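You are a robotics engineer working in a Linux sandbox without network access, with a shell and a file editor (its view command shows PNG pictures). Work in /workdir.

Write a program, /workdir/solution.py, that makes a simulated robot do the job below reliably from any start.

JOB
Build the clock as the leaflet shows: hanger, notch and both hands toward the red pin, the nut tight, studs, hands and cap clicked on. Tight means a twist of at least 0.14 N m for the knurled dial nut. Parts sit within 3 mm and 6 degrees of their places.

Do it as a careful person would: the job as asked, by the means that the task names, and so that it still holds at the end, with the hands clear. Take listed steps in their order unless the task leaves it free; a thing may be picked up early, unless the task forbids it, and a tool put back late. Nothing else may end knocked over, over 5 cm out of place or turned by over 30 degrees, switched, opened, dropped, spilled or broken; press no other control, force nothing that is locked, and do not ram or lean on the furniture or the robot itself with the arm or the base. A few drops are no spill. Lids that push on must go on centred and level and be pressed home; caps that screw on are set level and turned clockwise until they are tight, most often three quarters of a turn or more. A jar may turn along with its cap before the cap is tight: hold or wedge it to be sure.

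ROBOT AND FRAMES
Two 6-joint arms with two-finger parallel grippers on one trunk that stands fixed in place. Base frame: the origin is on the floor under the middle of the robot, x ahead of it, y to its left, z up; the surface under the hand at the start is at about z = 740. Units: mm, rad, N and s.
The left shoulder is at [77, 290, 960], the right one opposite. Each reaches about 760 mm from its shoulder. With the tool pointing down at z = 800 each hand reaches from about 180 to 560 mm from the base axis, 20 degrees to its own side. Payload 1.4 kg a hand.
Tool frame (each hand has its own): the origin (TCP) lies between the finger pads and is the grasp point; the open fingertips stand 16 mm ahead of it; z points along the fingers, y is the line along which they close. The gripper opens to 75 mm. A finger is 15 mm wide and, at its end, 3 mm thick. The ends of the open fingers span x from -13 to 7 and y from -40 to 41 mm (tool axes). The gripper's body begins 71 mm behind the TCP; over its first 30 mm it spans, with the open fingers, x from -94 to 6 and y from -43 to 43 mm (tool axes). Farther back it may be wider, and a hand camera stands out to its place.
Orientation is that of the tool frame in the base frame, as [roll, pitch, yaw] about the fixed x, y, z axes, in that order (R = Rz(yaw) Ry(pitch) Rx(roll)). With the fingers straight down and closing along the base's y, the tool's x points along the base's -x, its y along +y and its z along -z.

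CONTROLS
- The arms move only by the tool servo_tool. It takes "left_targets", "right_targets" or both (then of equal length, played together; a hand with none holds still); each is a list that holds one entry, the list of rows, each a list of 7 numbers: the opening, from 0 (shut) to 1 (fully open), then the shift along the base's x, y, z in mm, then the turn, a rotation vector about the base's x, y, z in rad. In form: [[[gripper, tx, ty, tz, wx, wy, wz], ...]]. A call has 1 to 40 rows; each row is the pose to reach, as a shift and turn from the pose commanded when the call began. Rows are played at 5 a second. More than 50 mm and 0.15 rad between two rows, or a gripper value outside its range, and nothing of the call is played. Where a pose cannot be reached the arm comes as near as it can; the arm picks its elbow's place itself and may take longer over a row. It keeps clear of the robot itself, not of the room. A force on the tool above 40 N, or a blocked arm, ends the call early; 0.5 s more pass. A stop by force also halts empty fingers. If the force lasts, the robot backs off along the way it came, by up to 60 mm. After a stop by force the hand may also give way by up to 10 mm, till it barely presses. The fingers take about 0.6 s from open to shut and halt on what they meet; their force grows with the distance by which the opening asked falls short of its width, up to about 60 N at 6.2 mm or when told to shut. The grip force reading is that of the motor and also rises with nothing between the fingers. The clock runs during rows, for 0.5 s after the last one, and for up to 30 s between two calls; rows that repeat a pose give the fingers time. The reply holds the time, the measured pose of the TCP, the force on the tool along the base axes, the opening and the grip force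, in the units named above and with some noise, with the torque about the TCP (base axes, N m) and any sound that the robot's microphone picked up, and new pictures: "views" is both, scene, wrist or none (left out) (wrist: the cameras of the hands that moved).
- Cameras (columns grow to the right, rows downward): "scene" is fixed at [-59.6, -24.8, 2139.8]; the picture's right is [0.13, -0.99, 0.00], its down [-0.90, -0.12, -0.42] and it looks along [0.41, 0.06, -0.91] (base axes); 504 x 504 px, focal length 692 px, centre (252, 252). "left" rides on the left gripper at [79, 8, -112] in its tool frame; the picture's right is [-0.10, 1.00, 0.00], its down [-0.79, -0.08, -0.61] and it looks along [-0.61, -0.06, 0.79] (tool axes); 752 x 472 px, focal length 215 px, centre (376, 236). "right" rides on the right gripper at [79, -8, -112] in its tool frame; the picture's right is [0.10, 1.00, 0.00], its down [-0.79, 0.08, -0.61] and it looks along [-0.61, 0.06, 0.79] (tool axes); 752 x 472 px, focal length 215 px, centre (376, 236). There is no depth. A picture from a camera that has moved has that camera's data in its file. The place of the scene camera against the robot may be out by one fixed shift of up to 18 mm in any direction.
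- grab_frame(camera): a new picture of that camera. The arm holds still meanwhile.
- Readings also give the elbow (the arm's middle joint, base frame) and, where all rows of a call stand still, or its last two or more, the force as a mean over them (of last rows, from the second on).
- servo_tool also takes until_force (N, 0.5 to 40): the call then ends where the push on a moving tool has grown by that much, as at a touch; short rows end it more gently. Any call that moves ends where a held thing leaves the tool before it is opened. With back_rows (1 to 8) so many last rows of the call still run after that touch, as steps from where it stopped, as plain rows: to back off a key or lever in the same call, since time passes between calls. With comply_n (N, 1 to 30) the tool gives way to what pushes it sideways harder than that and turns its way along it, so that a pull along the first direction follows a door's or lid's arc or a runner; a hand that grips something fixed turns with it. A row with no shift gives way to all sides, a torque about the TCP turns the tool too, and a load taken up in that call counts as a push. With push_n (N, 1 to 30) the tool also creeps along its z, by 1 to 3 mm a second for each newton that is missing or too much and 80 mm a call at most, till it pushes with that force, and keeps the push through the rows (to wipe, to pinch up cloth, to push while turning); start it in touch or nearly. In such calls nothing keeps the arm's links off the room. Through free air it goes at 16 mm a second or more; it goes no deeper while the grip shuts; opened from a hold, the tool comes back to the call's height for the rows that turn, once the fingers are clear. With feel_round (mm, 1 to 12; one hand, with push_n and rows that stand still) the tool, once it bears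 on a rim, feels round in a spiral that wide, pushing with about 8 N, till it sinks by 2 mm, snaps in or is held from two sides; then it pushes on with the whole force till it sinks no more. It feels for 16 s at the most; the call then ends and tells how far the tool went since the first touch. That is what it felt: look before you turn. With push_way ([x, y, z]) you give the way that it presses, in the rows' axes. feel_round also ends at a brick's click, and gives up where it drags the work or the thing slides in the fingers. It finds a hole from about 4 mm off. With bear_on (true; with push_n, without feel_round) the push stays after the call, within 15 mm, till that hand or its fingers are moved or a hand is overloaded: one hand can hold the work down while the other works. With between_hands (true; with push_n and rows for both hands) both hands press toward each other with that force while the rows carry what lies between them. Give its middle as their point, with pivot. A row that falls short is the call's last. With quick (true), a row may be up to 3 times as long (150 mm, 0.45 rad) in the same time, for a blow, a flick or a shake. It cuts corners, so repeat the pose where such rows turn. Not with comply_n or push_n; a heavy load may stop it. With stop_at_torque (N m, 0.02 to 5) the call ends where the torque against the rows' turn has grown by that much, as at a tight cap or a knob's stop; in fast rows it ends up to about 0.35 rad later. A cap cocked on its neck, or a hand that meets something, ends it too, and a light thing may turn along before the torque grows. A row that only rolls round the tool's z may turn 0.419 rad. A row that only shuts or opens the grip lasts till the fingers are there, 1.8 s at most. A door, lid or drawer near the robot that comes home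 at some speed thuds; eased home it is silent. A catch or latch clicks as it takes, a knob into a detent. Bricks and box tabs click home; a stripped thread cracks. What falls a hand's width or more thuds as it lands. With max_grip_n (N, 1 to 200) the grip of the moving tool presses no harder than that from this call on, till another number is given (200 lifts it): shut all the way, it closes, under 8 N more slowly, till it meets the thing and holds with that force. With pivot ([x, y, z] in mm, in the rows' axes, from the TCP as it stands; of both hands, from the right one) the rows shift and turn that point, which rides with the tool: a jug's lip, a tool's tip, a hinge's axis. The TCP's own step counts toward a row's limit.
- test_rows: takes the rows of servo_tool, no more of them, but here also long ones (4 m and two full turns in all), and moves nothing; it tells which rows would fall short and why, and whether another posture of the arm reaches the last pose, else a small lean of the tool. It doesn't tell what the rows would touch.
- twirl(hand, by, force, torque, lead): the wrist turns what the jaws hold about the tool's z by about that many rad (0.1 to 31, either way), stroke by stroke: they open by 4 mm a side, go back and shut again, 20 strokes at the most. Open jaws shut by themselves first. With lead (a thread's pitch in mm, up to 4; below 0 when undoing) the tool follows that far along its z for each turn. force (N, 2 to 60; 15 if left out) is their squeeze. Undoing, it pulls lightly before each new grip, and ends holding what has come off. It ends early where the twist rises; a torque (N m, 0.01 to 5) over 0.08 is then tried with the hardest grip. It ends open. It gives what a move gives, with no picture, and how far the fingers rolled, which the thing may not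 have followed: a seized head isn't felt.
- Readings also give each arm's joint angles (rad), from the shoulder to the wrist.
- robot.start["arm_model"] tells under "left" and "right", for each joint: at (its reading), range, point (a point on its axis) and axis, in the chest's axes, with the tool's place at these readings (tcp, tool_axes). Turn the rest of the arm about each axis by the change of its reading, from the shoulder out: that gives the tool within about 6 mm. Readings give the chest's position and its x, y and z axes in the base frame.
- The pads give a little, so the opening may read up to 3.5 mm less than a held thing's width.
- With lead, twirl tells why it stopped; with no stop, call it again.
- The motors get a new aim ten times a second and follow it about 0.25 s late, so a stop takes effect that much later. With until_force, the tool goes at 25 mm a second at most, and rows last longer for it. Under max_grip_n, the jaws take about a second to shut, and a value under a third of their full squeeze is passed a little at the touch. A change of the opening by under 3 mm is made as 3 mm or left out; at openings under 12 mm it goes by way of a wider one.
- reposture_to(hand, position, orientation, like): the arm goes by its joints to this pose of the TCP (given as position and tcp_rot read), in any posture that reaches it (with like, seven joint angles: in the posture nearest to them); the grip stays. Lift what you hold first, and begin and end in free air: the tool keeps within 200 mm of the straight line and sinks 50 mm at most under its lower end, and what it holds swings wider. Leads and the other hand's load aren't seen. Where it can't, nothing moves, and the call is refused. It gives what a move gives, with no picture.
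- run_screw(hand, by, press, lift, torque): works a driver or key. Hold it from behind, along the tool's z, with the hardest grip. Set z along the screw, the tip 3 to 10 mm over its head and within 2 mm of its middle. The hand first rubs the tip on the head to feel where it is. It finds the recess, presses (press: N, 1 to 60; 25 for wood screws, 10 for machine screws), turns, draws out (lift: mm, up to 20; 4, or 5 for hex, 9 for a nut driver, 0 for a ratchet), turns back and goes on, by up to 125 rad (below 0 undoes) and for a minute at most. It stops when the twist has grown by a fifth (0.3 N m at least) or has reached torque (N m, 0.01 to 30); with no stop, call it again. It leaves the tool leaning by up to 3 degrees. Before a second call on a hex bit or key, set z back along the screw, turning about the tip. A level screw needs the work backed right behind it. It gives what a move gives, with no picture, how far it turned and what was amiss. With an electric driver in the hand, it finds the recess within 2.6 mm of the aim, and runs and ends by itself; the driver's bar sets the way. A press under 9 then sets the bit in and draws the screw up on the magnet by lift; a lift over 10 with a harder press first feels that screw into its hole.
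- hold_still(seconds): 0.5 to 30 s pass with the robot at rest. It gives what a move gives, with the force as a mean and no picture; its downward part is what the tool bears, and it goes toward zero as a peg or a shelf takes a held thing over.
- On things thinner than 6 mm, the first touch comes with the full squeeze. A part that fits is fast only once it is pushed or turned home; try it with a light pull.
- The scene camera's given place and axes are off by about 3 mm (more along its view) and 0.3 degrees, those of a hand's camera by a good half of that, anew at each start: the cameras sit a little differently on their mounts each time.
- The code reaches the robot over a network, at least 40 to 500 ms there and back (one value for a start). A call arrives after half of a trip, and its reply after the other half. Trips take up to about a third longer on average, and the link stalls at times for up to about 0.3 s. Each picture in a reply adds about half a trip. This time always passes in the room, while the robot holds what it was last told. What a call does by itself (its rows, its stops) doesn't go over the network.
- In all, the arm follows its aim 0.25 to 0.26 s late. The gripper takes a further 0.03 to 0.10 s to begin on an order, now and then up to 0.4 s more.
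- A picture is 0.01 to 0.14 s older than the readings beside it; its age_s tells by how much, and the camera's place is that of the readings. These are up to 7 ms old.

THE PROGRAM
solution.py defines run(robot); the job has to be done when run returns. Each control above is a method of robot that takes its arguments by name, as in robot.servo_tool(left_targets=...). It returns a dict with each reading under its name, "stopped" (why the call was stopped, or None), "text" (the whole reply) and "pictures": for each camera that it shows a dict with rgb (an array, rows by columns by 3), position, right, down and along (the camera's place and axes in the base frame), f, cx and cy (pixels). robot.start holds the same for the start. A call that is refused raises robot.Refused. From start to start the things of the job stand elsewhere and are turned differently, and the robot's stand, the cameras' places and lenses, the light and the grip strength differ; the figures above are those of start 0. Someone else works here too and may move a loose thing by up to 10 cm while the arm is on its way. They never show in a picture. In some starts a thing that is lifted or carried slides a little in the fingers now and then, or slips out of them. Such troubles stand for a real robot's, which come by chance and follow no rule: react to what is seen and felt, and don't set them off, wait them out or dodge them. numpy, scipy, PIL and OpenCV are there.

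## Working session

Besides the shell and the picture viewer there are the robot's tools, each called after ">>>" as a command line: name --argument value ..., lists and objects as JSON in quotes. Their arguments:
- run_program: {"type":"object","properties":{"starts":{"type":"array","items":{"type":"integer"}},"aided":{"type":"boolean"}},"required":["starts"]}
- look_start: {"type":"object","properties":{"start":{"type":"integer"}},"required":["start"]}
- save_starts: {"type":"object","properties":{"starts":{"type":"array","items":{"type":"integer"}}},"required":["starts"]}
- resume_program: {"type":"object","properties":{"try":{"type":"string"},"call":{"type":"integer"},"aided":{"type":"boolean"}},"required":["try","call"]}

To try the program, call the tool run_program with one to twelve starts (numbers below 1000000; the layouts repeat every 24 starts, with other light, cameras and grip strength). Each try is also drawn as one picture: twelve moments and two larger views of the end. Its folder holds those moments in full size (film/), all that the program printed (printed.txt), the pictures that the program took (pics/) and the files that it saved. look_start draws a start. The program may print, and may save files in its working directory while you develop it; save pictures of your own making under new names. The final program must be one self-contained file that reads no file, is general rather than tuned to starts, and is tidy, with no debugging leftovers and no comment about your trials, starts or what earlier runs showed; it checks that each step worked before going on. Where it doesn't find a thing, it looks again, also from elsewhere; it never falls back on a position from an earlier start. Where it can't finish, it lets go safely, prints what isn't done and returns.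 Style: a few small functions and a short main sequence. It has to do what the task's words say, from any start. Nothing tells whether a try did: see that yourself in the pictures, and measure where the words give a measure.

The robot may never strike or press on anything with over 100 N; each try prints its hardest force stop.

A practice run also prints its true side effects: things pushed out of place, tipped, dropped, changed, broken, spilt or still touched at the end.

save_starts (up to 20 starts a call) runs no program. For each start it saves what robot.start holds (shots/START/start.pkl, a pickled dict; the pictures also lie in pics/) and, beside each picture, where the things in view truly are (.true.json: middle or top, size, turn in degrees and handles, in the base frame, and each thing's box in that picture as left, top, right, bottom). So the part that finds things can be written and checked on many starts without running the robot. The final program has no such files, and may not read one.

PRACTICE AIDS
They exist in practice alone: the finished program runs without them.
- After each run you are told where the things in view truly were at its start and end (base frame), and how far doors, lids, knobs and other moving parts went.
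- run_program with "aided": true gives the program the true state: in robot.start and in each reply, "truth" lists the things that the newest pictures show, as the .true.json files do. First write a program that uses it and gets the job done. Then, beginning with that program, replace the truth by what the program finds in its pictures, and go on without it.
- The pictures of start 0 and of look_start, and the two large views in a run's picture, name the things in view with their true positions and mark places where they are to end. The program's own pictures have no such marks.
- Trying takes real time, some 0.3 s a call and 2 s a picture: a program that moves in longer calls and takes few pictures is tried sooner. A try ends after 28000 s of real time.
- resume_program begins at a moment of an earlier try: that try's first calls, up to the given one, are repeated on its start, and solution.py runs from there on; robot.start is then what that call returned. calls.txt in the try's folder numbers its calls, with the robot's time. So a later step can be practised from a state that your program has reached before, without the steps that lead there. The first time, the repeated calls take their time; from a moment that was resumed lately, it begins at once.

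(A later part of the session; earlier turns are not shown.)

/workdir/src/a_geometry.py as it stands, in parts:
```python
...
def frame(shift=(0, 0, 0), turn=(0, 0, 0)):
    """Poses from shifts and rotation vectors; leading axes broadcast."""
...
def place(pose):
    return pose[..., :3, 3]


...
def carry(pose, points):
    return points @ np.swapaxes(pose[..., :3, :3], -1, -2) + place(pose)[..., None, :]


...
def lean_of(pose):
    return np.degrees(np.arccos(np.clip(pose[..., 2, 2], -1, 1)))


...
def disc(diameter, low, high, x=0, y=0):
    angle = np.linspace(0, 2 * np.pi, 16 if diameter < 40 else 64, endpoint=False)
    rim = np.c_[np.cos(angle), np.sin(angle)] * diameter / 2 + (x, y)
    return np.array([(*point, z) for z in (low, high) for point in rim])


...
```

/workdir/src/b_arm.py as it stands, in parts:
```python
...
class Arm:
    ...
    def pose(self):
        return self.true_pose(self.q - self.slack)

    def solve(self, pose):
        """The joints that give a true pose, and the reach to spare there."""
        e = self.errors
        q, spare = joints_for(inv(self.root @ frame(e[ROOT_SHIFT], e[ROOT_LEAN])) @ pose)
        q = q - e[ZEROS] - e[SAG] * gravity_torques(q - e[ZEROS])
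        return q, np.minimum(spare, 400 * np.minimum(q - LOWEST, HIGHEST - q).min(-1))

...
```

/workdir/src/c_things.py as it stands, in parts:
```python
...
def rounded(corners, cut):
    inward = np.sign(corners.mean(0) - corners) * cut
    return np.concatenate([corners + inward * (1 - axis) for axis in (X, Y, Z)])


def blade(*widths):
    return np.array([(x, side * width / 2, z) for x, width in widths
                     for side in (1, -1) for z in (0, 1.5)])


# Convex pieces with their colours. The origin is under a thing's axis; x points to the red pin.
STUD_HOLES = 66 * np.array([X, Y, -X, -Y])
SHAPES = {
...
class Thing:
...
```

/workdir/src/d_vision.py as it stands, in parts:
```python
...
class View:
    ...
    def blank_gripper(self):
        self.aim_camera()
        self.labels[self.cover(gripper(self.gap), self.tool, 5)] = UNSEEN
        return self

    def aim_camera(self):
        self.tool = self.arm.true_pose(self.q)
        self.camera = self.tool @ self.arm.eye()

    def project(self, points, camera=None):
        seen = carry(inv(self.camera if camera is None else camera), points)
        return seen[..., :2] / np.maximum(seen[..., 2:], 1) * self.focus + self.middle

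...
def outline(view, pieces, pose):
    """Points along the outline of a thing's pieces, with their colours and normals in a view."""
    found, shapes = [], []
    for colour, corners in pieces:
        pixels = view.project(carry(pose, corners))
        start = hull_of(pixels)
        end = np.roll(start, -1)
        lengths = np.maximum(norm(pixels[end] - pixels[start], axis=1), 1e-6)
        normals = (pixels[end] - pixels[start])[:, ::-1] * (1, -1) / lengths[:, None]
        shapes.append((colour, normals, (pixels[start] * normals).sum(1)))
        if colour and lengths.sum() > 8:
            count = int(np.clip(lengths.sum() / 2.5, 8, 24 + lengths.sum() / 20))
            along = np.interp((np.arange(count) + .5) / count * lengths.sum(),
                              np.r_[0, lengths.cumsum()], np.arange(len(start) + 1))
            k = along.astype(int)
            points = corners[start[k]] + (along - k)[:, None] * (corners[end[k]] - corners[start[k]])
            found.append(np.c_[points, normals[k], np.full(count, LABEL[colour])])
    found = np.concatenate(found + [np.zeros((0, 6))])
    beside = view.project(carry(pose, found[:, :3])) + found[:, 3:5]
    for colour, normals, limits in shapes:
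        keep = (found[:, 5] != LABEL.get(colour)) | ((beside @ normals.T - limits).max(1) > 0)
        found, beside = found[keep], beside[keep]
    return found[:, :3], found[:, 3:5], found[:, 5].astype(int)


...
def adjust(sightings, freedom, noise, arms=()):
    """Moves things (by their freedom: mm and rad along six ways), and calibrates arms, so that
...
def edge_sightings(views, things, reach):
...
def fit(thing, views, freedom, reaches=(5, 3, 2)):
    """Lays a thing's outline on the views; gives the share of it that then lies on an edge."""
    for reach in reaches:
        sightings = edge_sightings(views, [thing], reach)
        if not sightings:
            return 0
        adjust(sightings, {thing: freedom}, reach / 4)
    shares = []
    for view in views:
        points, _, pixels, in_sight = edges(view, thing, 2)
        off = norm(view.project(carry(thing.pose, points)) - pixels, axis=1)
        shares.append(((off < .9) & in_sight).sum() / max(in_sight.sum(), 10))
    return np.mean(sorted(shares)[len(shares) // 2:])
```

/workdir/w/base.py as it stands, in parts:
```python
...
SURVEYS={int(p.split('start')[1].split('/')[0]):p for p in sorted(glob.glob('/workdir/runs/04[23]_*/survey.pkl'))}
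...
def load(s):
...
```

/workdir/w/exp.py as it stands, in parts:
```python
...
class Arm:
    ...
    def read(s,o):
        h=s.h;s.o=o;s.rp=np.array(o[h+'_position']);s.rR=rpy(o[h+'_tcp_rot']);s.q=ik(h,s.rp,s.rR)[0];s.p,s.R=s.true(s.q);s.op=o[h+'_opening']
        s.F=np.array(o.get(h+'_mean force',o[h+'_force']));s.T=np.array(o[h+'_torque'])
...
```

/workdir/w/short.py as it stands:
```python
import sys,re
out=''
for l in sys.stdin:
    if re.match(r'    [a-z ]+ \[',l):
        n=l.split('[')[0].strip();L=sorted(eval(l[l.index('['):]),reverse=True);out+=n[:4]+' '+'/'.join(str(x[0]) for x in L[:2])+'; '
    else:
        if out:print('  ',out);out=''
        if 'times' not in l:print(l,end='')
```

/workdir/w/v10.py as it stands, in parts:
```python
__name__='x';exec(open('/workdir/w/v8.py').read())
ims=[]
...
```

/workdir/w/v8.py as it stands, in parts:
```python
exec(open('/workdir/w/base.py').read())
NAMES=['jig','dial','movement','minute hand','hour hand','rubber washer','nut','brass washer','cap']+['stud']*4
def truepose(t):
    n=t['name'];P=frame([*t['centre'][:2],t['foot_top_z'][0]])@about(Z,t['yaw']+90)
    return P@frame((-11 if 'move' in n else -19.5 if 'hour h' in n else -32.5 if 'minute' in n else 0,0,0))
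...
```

```bash
cd /workdir && python3 - <<'E'
p='/workdir/src/d_vision.py';s=open(p).read()
s=s.replace("if colour and lengths.sum() > 8:","if colour and 8 < lengths.sum() < 2500:")
s=s.replace("""        shares.append(((off < .9) & in_sight).sum() / max(in_sight.sum(), 10))
    return np.mean(sorted(shares)[len(shares) // 2:])""","""        shares.append(np.nansum(np.exp(-off[in_sight] ** 2)) / max(in_sight.sum(), 10))
    return np.mean(sorted(shares)[len(shares) // 3:])""")
open(p,'w').write(s)
E
(python3 w/v8.py 2 3 7 8 11 > w/o1.txt 2>&1 &  python3 w/v8.py 12 18 20 21 22 23 > w/o2.txt 2>&1; wait); cat w/o1.txt w/o2.txt | python3 w/short.py
```

```text
== 2
   jig 0.69; dial 0.7; move 0.68; minu 0.66/0.3; hour 0.77/0.41; rubb 0.91; nut 0.8/0.45; bras 0.85/0.5; cap 0.71/0.45; stud 0.9/0.8; stud 0.8/0.8; stud 0.8/0.79; stud 0.79/0.36; 
 rms 0.55 dial -0.0 0.8 y-0.1; move -0.9 0.4 y0.4; minu 0.4 0.5 y0.3; hour 0.6 0.7 y-0.2; rubb -0.6 0.5; nut 0.6 -0.5; bras -0.1 -0.6; cap -0.1 -0.0; stud -0.5 -1.0; stud -0.6 0.2; stud 0.7 -0.6; stud 0.5 -0.4
  jig [ -54.45 -234.85  -52.  ] 0.04
== 3
   jig 0.72; dial 0.65; move 0.69; minu 0.81/0.33; hour 0.81/0.29; rubb 0.95; nut 0.79/0.48; bras 0.85/0.25; cap 0.83/0.39; stud 0.92/0.91; stud 0.91/0.68; stud 0.68/0.65; stud 0.65; 
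 rms 0.91 dial 0.3 0.8 y-0.1; move 0.3 0.6 y-0.3; minu -0.1 1.7 y-0.3; hour -0.8 1.1 y0.4; rubb -0.1 0.1; nut -0.4 0.4; bras 0.1 -0.6; cap -0.3 -0.3; stud -0.2 -0.1; stud -0.5 0.0; stud 0.5 -0.6; stud 1.2 -3.2 l58 z744
  jig [ -54.02 -234.78  -52.  ] -0.01
== 7
   jig 0.72; dial 0.72; move 0.7; minu 0.79/0.28; hour 0.86/0.25; rubb 0.95; nut 0.84/0.53; bras 0.83/0.62; cap 0.85; stud 0.91/0.86; stud 0.86/0.84; stud 0.84/0.82; stud 0.82; 
 rms 1.00 dial 0.9 0.9 y-0.1; move -0.3 -0.1 y0.5; minu -0.8 1.1 y0.4; hour -0.4 2.0 y0.5; rubb -0.5 -0.6; nut -0.6 -1.8; bras -0.4 -0.5; cap 1.0 0.9; stud -0.3 0.2; stud 0.2 1.5; stud 0.7 -1.5; stud 0.5 -2.2
  jig [ -53.84 -235.03  -52.  ] -0.0
== 8
   jig 0.72; dial 0.73; move 0.71; minu 0.74/0.31; hour 0.85; rubb 0.94; nut 0.77/0.48; bras 0.82/0.5; cap 0.75/0.54; stud 0.84/0.8; stud 0.8/0.8; stud 0.8/0.77; stud 0.77/0.27; 
 rms 1.10 dial 0.4 1.0 y-0.1; move -0.8 1.3 y-0.4; minu -0.7 1.1 y-0.1; hour -0.5 1.4 y0.1; rubb 0.1 -0.8; nut 2.0 -2.2; bras -0.7 -0.9; cap -0.7 0.7; stud 1.4 0.5; stud 0.1 0.9; stud 0.6 -0.6 l179 z754; stud -1.0 -2.4
  jig [ -54.28 -235.15  -52.  ] 0.07
== 11
   jig 0.78; dial 0.71; move 0.62; minu 0.78/0.27; hour 0.82/0.34; rubb 0.81; nut 0.77/0.5; bras 0.85/0.31; cap 0.85/0.35; stud 0.86/0.84; stud 0.84/0.81; stud 0.81/0.75; stud 0.75/0.28; 
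 rms 0.53 dial 0.7 0.7 y0.0; move -0.1 0.7 y0.1; minu -0.4 0.8 y0.6; hour -0.5 0.8 y-0.3; rubb -0.1 -0.5; nut 0.1 -0.4; bras -0.2 -0.1; cap 0.0 -0.5; stud -0.8 -0.1; stud 0.7 -0.4; stud -0.4 -0.3; stud 0.9 -0.6
  jig [ -54.02 -235.05  -52.  ] -0.08
== 12
   jig 0.72; dial 0.73; move 0.66; minu 0.71; hour 0.74/0.29; rubb 0.88; nut 0.76/0.4; bras 0.77/0.41; cap 0.76/0.3; stud 0.82/0.79; stud 0.79/0.68; stud 0.68/0.65; stud 0.65; 
 rms 0.55 dial 0.1 1.5 y-0.0; move -0.0 -0.2 y0.3; minu -0.4 0.8 y0.6; hour -0.1 0.1 y0.4; rubb 0.0 -0.1; nut 0.3 0.0; bras 0.1 0.2; cap 1.0 -0.3; stud -0.4 -0.1; stud -0.9 -0.6; stud -0.1 -0.1 l50 z742; stud 0.4 -1.2
  jig [ -54.27 -234.74  -52.  ] 0.03
== 18
   jig 0.67; dial 0.7; move 0.6; minu 0.65/0.4; hour ; rubb 0.92/0.31; nut 0.74/0.47; bras 0.83/0.31; cap 0.83/0.26; stud 0.89/0.84; stud 0.84/0.78; stud 0.78/0.76; stud 0.76/0.26; 
MISSING hour hand
 rms 0.78 dial 0.7 1.2 y-0.1; move -1.0 1.0 y0.3; minu 0.8 1.2 y-0.3; rubb -0.5 -0.5; nut -0.4 -1.5; bras 0.1 -0.3; cap -0.5 0.6; stud 1.0 -0.4; stud -0.3 -0.9; stud -0.5 0.5; stud 0.5 -1.0
  jig [ -54.18 -235.02  -52.  ] -0.03
== 20
   jig 0.67; dial 0.68; move 0.65; minu 0.78/0.38; hour 0.83; rubb 0.95; nut 0.68/0.44; bras 0.87/0.47; cap 0.8; stud 0.89/0.85; stud 0.85/0.84; stud 0.84/0.77; stud 0.77/0.35; 
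 rms 0.57 dial 0.3 0.8 y-0.1; move -0.6 -0.1 y0.6; minu 0.1 0.1 y0.3; hour 0.2 0.8 y-0.2; rubb -0.5 -0.4; nut -0.8 -0.3; bras -0.1 -0.2; cap 1.1 -0.1; stud -0.4 -0.6; stud -0.3 -0.5 l0 z749; stud 0.5 -0.8; stud 0.4 1.3
  jig [ -54.12 -234.92  -52.  ] 0.08
== 21
   jig 0.73; dial 0.67; move 0.61; minu 0.73/0.28; hour 0.84/0.34; rubb 0.94; nut 0.81/0.46; bras 0.83/0.49; cap 0.68/0.38; stud 0.86/0.86; stud 0.86/0.74; stud 0.74/0.49; stud 0.49/0.34; 
 rms 0.98 dial 0.1 1.0 y0.1; move -0.4 1.3 y-0.5; minu 0.1 0.8 y-0.5; hour -0.1 1.9 y-0.2; rubb -0.7 -0.5; nut -0.2 -2.1; bras -0.1 -1.2; cap 0.4 0.4; stud -0.4 -0.6; stud 0.5 -1.6; stud -1.1 -0.5; stud 1.7 1.1 l42 z741
  jig [ -54.42 -234.94  -52.  ] 0.01
== 22
   jig 0.64; dial 0.68; move 0.61; minu 0.79; hour ; rubb 0.82; nut 0.71/0.25; bras 0.61/0.26; cap 0.71/0.28; stud 0.81/0.74; stud 0.74/0.72; stud 0.72/0.61; stud 0.61; 
MISSING hour hand
 rms 0.67 dial 0.3 0.9 y-0.1; move -0.7 1.3 y-0.1; minu 0.6 0.5 y0.2; rubb -0.0 0.2; nut -0.5 0.4; bras 0.4 -0.9; cap 0.2 -1.3; stud -0.2 -0.5; stud -0.0 -0.8; stud 0.1 1.0; stud -0.2 -0.9
  jig [ -54.37 -234.98  -52.  ] -0.1
== 23
   jig 0.75; dial 0.71; move 0.68; minu 0.81/0.33; hour ; rubb 0.93/0.3; nut 0.75/0.54; bras 0.89/0.4; cap 0.84/0.41; stud 0.89/0.87; stud 0.87/0.85; stud 0.85/0.79; stud 0.79; 
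MISSING hour hand
 rms 0.69 dial 0.5 1.3 y-0.1; move -0.6 0.2 y0.4; minu 0.1 0.8 y0.2; rubb -0.1 -0.3; nut -1.5 0.2; bras -0.4 -0.3; cap -0.2 -0.4; stud 0.4 -0.5; stud 0.0 -0.4; stud -0.1 -0.6; stud 1.9 -0.0
  jig [ -54.24 -234.95  -52.  ] -0.0
```

```bash
cd /workdir && cat >> w/base.py <<'E'
def calibrated(s):
    A,W,T=load(s);C,TH,G=pickle.load(open(f'/workdir/w/cal_{s}.pkl','rb'))
    for a,c in zip(A,C):a.mount,a.errors=c
    for v in W:v.blank_gripper()
    return A,W,T,[Thing(n,p) for n,p in TH if p is not None],G
E
cat > w/v11.py <<'E'
exec(open('/workdir/w/base.py').read())
R={};RAD=[]
for s in SURVEYS:
    A,W,T,F,G=calibrated(s);print(s,W[0].focus,W[-1].focus,end='; ')
    for t in F:
        if lean_of(t.pose)>1:continue
        for k,pc in enumerate(t.pieces):
            if not pc[0]:continue
            for v,_,P,N,px in edge_sightings(W,[t],2):
                own=np.array([(norm(P-pc[1].mean(0),axis=1)<=norm(pc[1]-pc[1].mean(0),axis=1).max()+1e-6)&(P[:,2]<=pc[1][:,2].max()+1e-6)&(P[:,2]>=pc[1][:,2].min()-1e-6)])[0]
                if t.name=='dial' and k==0:own&=norm(P[:,:2],axis=1)>89
                P,N,px=P[own],N[own],px[own]
                if len(P)<3:continue
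                u=v.project(carry(t.pose,P));r=((px-u)*N).sum(1);c=pc[1].mean(0)
                rad=(P-c)*(1,1,0);rad/=norm(rad,axis=1)[:,None]+1e-9;top=P[:,2]>=c[2]
                J=[((v.project(carry(t.pose,P+d))-u)*N).sum(1) for d in(rad,Z*top[:,None],Z*~top[:,None],X,Y)]
                R.setdefault((t.name,k),[]).append(np.c_[r,np.transpose(J),np.ones(len(r))])
                d=(u-v.middle)/v.focus;RAD.append(np.c_[r,(d*N).sum(1),norm(d,axis=1),N])
print()
for k,x in R.items():
    x=np.concatenate(x);w=np.ones(len(x))
    for i in range(8):
        p=np.linalg.solve((x[:,1:].T*w)@x[:,1:]+np.eye(6)*3,(x[:,1:].T*w)@x[:,0]);e=x[:,0]-x[:,1:]@p;w=1/(1+(e/.5)**2)
    print(k,len(x),'rad,top,bot,x,y,pxbias',p,'mad',np.median(abs(x[:,0])).round(2),np.median(abs(e)).round(2))
x=np.concatenate(RAD)
for a in np.arange(0,2,.25):
    m=(x[:,2]>a)&(x[:,2]<a+.25);c=x[m,1]/x[m,2];print(a,m.sum(),((np.median(x[m,0][c>.7])-np.median(x[m,0][c<-.7]))/2).round(2))
E
python3 w/v11.py
```

```text
20 215.2 215.2; 11 215.2 215.2; 12 215.2 215.2; 18 215.2 215.2; 2 215.2 215.2; 21 215.2 215.2; 22 215.2 215.2; 23 215.2 215.2; 3 215.2 215.2; 7 215.2 215.2; 8 215.2 215.2; 
('jig', 0) 7507 rad,top,bot,x,y,pxbias [-0.06 -0.47  0.5   0.27 -0.01 -0.1 ] mad 0.45 0.28
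('jig', 1) 2608 rad,top,bot,x,y,pxbias [ 0.45 -0.87  0.01 -0.11 -0.04 -0.22] mad 0.42 0.3
('jig', 2) 637 rad,top,bot,x,y,pxbias [-0.16 -0.32 -0.   -0.89 -0.17 -0.11] mad 0.64 0.4
('jig', 3) 761 rad,top,bot,x,y,pxbias [-0.21 -0.37 -0.   -0.92  0.04  0.03] mad 0.56 0.29
('jig', 4) 577 rad,top,bot,x,y,pxbias [-0.08 -0.34  0.   -0.31 -0.21 -0.06] mad 0.44 0.33
('jig', 5) 735 rad,top,bot,x,y,pxbias [ 0.03 -0.34 -0.   -0.39  0.23 -0.11] mad 0.42 0.27
('dial', 0) 3268 rad,top,bot,x,y,pxbias [ 0.19 -0.01 -0.12 -0.    0.   -0.03] mad 0.36 0.33
('dial', 1) 712 rad,top,bot,x,y,pxbias [0.93 0.12 0.   0.62 0.56 0.64] mad 0.77 0.38
('dial', 2) 1700 rad,top,bot,x,y,pxbias [-0.29  0.12  0.    0.01  0.08  0.05] mad 0.35 0.3
('dial', 3) 1477 rad,top,bot,x,y,pxbias [-0.05  0.18  0.    0.26  0.09  0.25] mad 0.35 0.24
('dial', 4) 953 rad,top,bot,x,y,pxbias [ 0.29 -0.    0.    0.44 -0.15  0.22] mad 0.43 0.34
('dial', 5) 1280 rad,top,bot,x,y,pxbias [ 0.09  0.24  0.   -0.17 -0.01  0.07] mad 0.3 0.25
('dial', 6) 1832 rad,top,bot,x,y,pxbias [ 0.12  0.19  0.   -0.06 -0.01  0.12] mad 0.35 0.31
('movement', 0) 4642 rad,top,bot,x,y,pxbias [-0.04 -0.27  0.37 -0.22  0.01 -0.23] mad 0.44 0.3
('movement', 1) 2883 rad,top,bot,x,y,pxbias [-0.28 -0.47  0.08  0.43 -0.02  0.34] mad 0.41 0.33
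('movement', 2) 1482 rad,top,bot,x,y,pxbias [ 0.07 -1.49  0.19 -0.24  0.02 -0.17] mad 0.44 0.36
('minute hand', 0) 1790 rad,top,bot,x,y,pxbias [ 0.01  0.06  0.11 -0.08  0.   -0.23] mad 0.33 0.27
('minute hand', 1) 2526 rad,top,bot,x,y,pxbias [ 0.11  0.26  0.08 -0.81 -0.01  0.22] mad 0.37 0.26
('hour hand', 0) 1227 rad,top,bot,x,y,pxbias [ 0.05 -0.25  0.29  0.15  0.03 -0.24] mad 0.38 0.25
('hour hand', 1) 1750 rad,top,bot,x,y,pxbias [ 0.29  0.31 -0.07 -1.81 -0.01 -0.02] mad 0.37 0.24
('rubber washer', 0) 4296 rad,top,bot,x,y,pxbias [ 0.2  -0.32  0.16  0.04 -0.01 -0.17] mad 0.27 0.25
('nut', 0) 2788 rad,top,bot,x,y,pxbias [ 0.12 -0.59  0.68 -0.    0.03 -0.17] mad 0.46 0.31
('brass washer', 0) 3267 rad,top,bot,x,y,pxbias [ 0.1   0.03 -0.09  0.    0.   -0.28] mad 0.36 0.33
('cap', 0) 2270 rad,top,bot,x,y,pxbias [ 0.16  0.61 -0.18 -0.07  0.01 -0.34] mad 0.36 0.33
('stud', 0) 8137 rad,top,bot,x,y,pxbias [-0.06  0.14  0.09 -0.08  0.03 -0.14] mad 0.32 0.28
('stud', 1) 661 rad,top,bot,x,y,pxbias [ 0.77  0.    1.22 -0.08  0.19 -0.67] mad 0.92 0.56
0.0 4467 0.02
0.25 8489 0.02
0.5 12735 0.05
0.75 12469 0.06
1.0 10605 0.08
1.25 7212 0.02
1.5 4568 0.09
1.75 1193 0.17
```

```bash
cd /workdir && python3 - <<'E'
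p='/workdir/src/c_things.py';s=open(p).read()
a=s.index('STUD_HOLES =');b=s.index('    "mark"')
s=s[:a]+'''STUD_HOLES = 66.2 * np.array([X, Y, -X, -Y])
SHAPES = {
    "jig": [("wood", rounded(box((-60, 100), (-60, 60), (0, 30)), .8)),
            ("red", disc(7.5, 30, 57.2, 88.7))]
    + [("wood", disc(14, 30, 48.7, x, y)) for x in (-48.2, 48.2) for y in (-48.2, 48.2)],
    "dial": [("teal", disc(180, 0, 6)), ("red", box((78, 82), (-7, 7), (6, 6))),
             ("white", disc(20.5, 6, 6))] + [("white", disc(18.4, 6, 6, *h[:2])) for h in STUD_HOLES],
    "movement": [("black", rounded(box((-28, 28), (-28, 28), (0, 16)), 2)),
                 ("white", np.r_[box((15.5,), (-10, 10), (16, 16.6)), disc(20, 16, 16.6, 40.4)]),
                 ("brass", disc(8, 16, 36)), (None, disc(5, 36, 58.5))],
    "rubber washer": [("red", disc(24, 0, 2.8))],
    "brass washer": [("brass", disc(21.8, 0, 1.6))],
    "nut": [("brass", disc(21, .6, 8.4))],
    "stud": [("grey", disc(13.8, 5, 14)), ("grey", disc(5, 0, 5))],
    "hour hand": [("black", disc(13.8, 0, 7.8)), ("black", blade((7, 5.5), (29, 10.5), (45, .5)))],
    "minute hand": [("orange", disc(13.8, 0, 8)), ("orange", blade((7, 5.5), (44, 7.5), (71, .5)))],
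    "cap": [("brass", np.r_[disc(13, 0, 8.4), disc(7, 11, 11)])],
'''+s[b:]
open(p,'w').write(s)
E
cat > w/v12.py <<'E'
__name__='x';exec(open('/workdir/w/v8.py').read())
for s in map(int,sys.argv[2:]):
    A,W,T,F,G=calibrated(s);F[0].pose=F[0].pose@frame((-.7,0,0));F=[t for t in F if lean_of(t.pose)<1]
    for reach in(3,2,2):
        adjust(edge_sightings(W,F,reach),{t:(6,6,float(sys.argv[1])*(t.name in('dial',)),0,0,.15) for t in F},reach/2,A)
        for v in W:v.aim_camera()
    P=[];Q=[]
    for t in F[1:]:
        c=[place(truepose(u)) for u in T if t.name in u['name'].replace('minute','minute' if 'minute' in t.name else '')];P.append(place(t.pose));Q.append(min(c,key=lambda c:norm(c-P[-1])))
    P=np.array(P)[:,:2];Q=np.array(Q)[:,:2];M=np.c_[Q-Q.mean(0),np.ones(len(Q))];a=np.linalg.lstsq(M,P,rcond=None)[0]
    print(s,'scale%',(np.diag(a)-1)*100,'shear%',((a[0,1]+a[1,0])*100).round(2),'rms',(M@a-P).std().round(2),'dial z',F[1].pose[2,3].round(2),(np.array([x.errors for x in A])-USUAL)[:,SAG].ravel()/np.tile(SPREAD[SAG],2))
E
(python3 w/v12.py 2 2 3 7 8 11 > w/o1.txt 2>&1 &  python3 w/v12.py 2 12 18 20 21 22 23 > w/o2.txt 2>&1; wait); cat w/o1.txt w/o2.txt
```

```text
2 scale% [0.3  0.15] shear% -0.01 rms 0.28 dial z 792.34 [ 0.   -1.07  1.9   0.06  1.18  0.    0.   -0.88  1.15  0.1   0.84  0.  ]
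3 scale% [0.04 0.17] shear% -0.2 rms 0.22 dial z 792.46 [ 0.   -1.2   2.68  0.09  0.8   0.    0.   -0.84  2.82 -0.06  1.65  0.  ]
7 scale% [0.39 0.37] shear% 0.16 rms 0.24 dial z 792.33 [ 0.   -1.18  1.57  0.32  0.59  0.    0.   -0.86  1.14  0.27  1.81  0.  ]
8 scale% [0.46 0.37] shear% -0.04 rms 0.38 dial z 792.27 [ 0.   -1.12  1.38  0.23  0.27  0.    0.   -0.55  0.57  0.57  1.6   0.  ]
11 scale% [0.24 0.16] shear% -0.04 rms 0.24 dial z 792.43 [ 0.   -0.84  1.72  0.17  0.85  0.    0.   -0.54  3.98 -0.44  0.46  0.  ]
12 scale% [0.15 0.21] shear% 0.01 rms 0.39 dial z 792.2 [ 0.   -1.27  1.22  0.32  1.49  0.    0.   -0.79  2.3   0.33  1.49  0.  ]
18 scale% [0.49 0.22] shear% 0.02 rms 0.3 dial z 792.72 [ 0.   -0.65  1.81  0.05  1.07  0.    0.   -0.47  1.13  0.48  1.74  0.  ]
20 scale% [0.24 0.15] shear% 0.21 rms 0.3 dial z 792.65 [ 0.   -1.74  2.62 -0.11  0.12  0.    0.   -0.55  1.77 -0.06  1.36  0.  ]
21 scale% [0.19 0.38] shear% 0.05 rms 0.28 dial z 791.88 [ 0.   -1.01  2.33  0.16  1.26  0.    0.   -1.15  0.25  0.67  0.56  0.  ]
22 scale% [-0.03  0.24] shear% -0.1 rms 0.3 dial z 792.01 [ 0.    0.52  2.22  0.31  1.75  0.    0.   -1.11 -0.45  0.88  1.78  0.  ]
23 scale% [0.46 0.24] shear% -0.03 rms 0.28 dial z 792.52 [ 0.   -1.5   1.52  0.22  0.67  0.    0.    0.37  0.86 -0.07  2.8   0.  ]
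```

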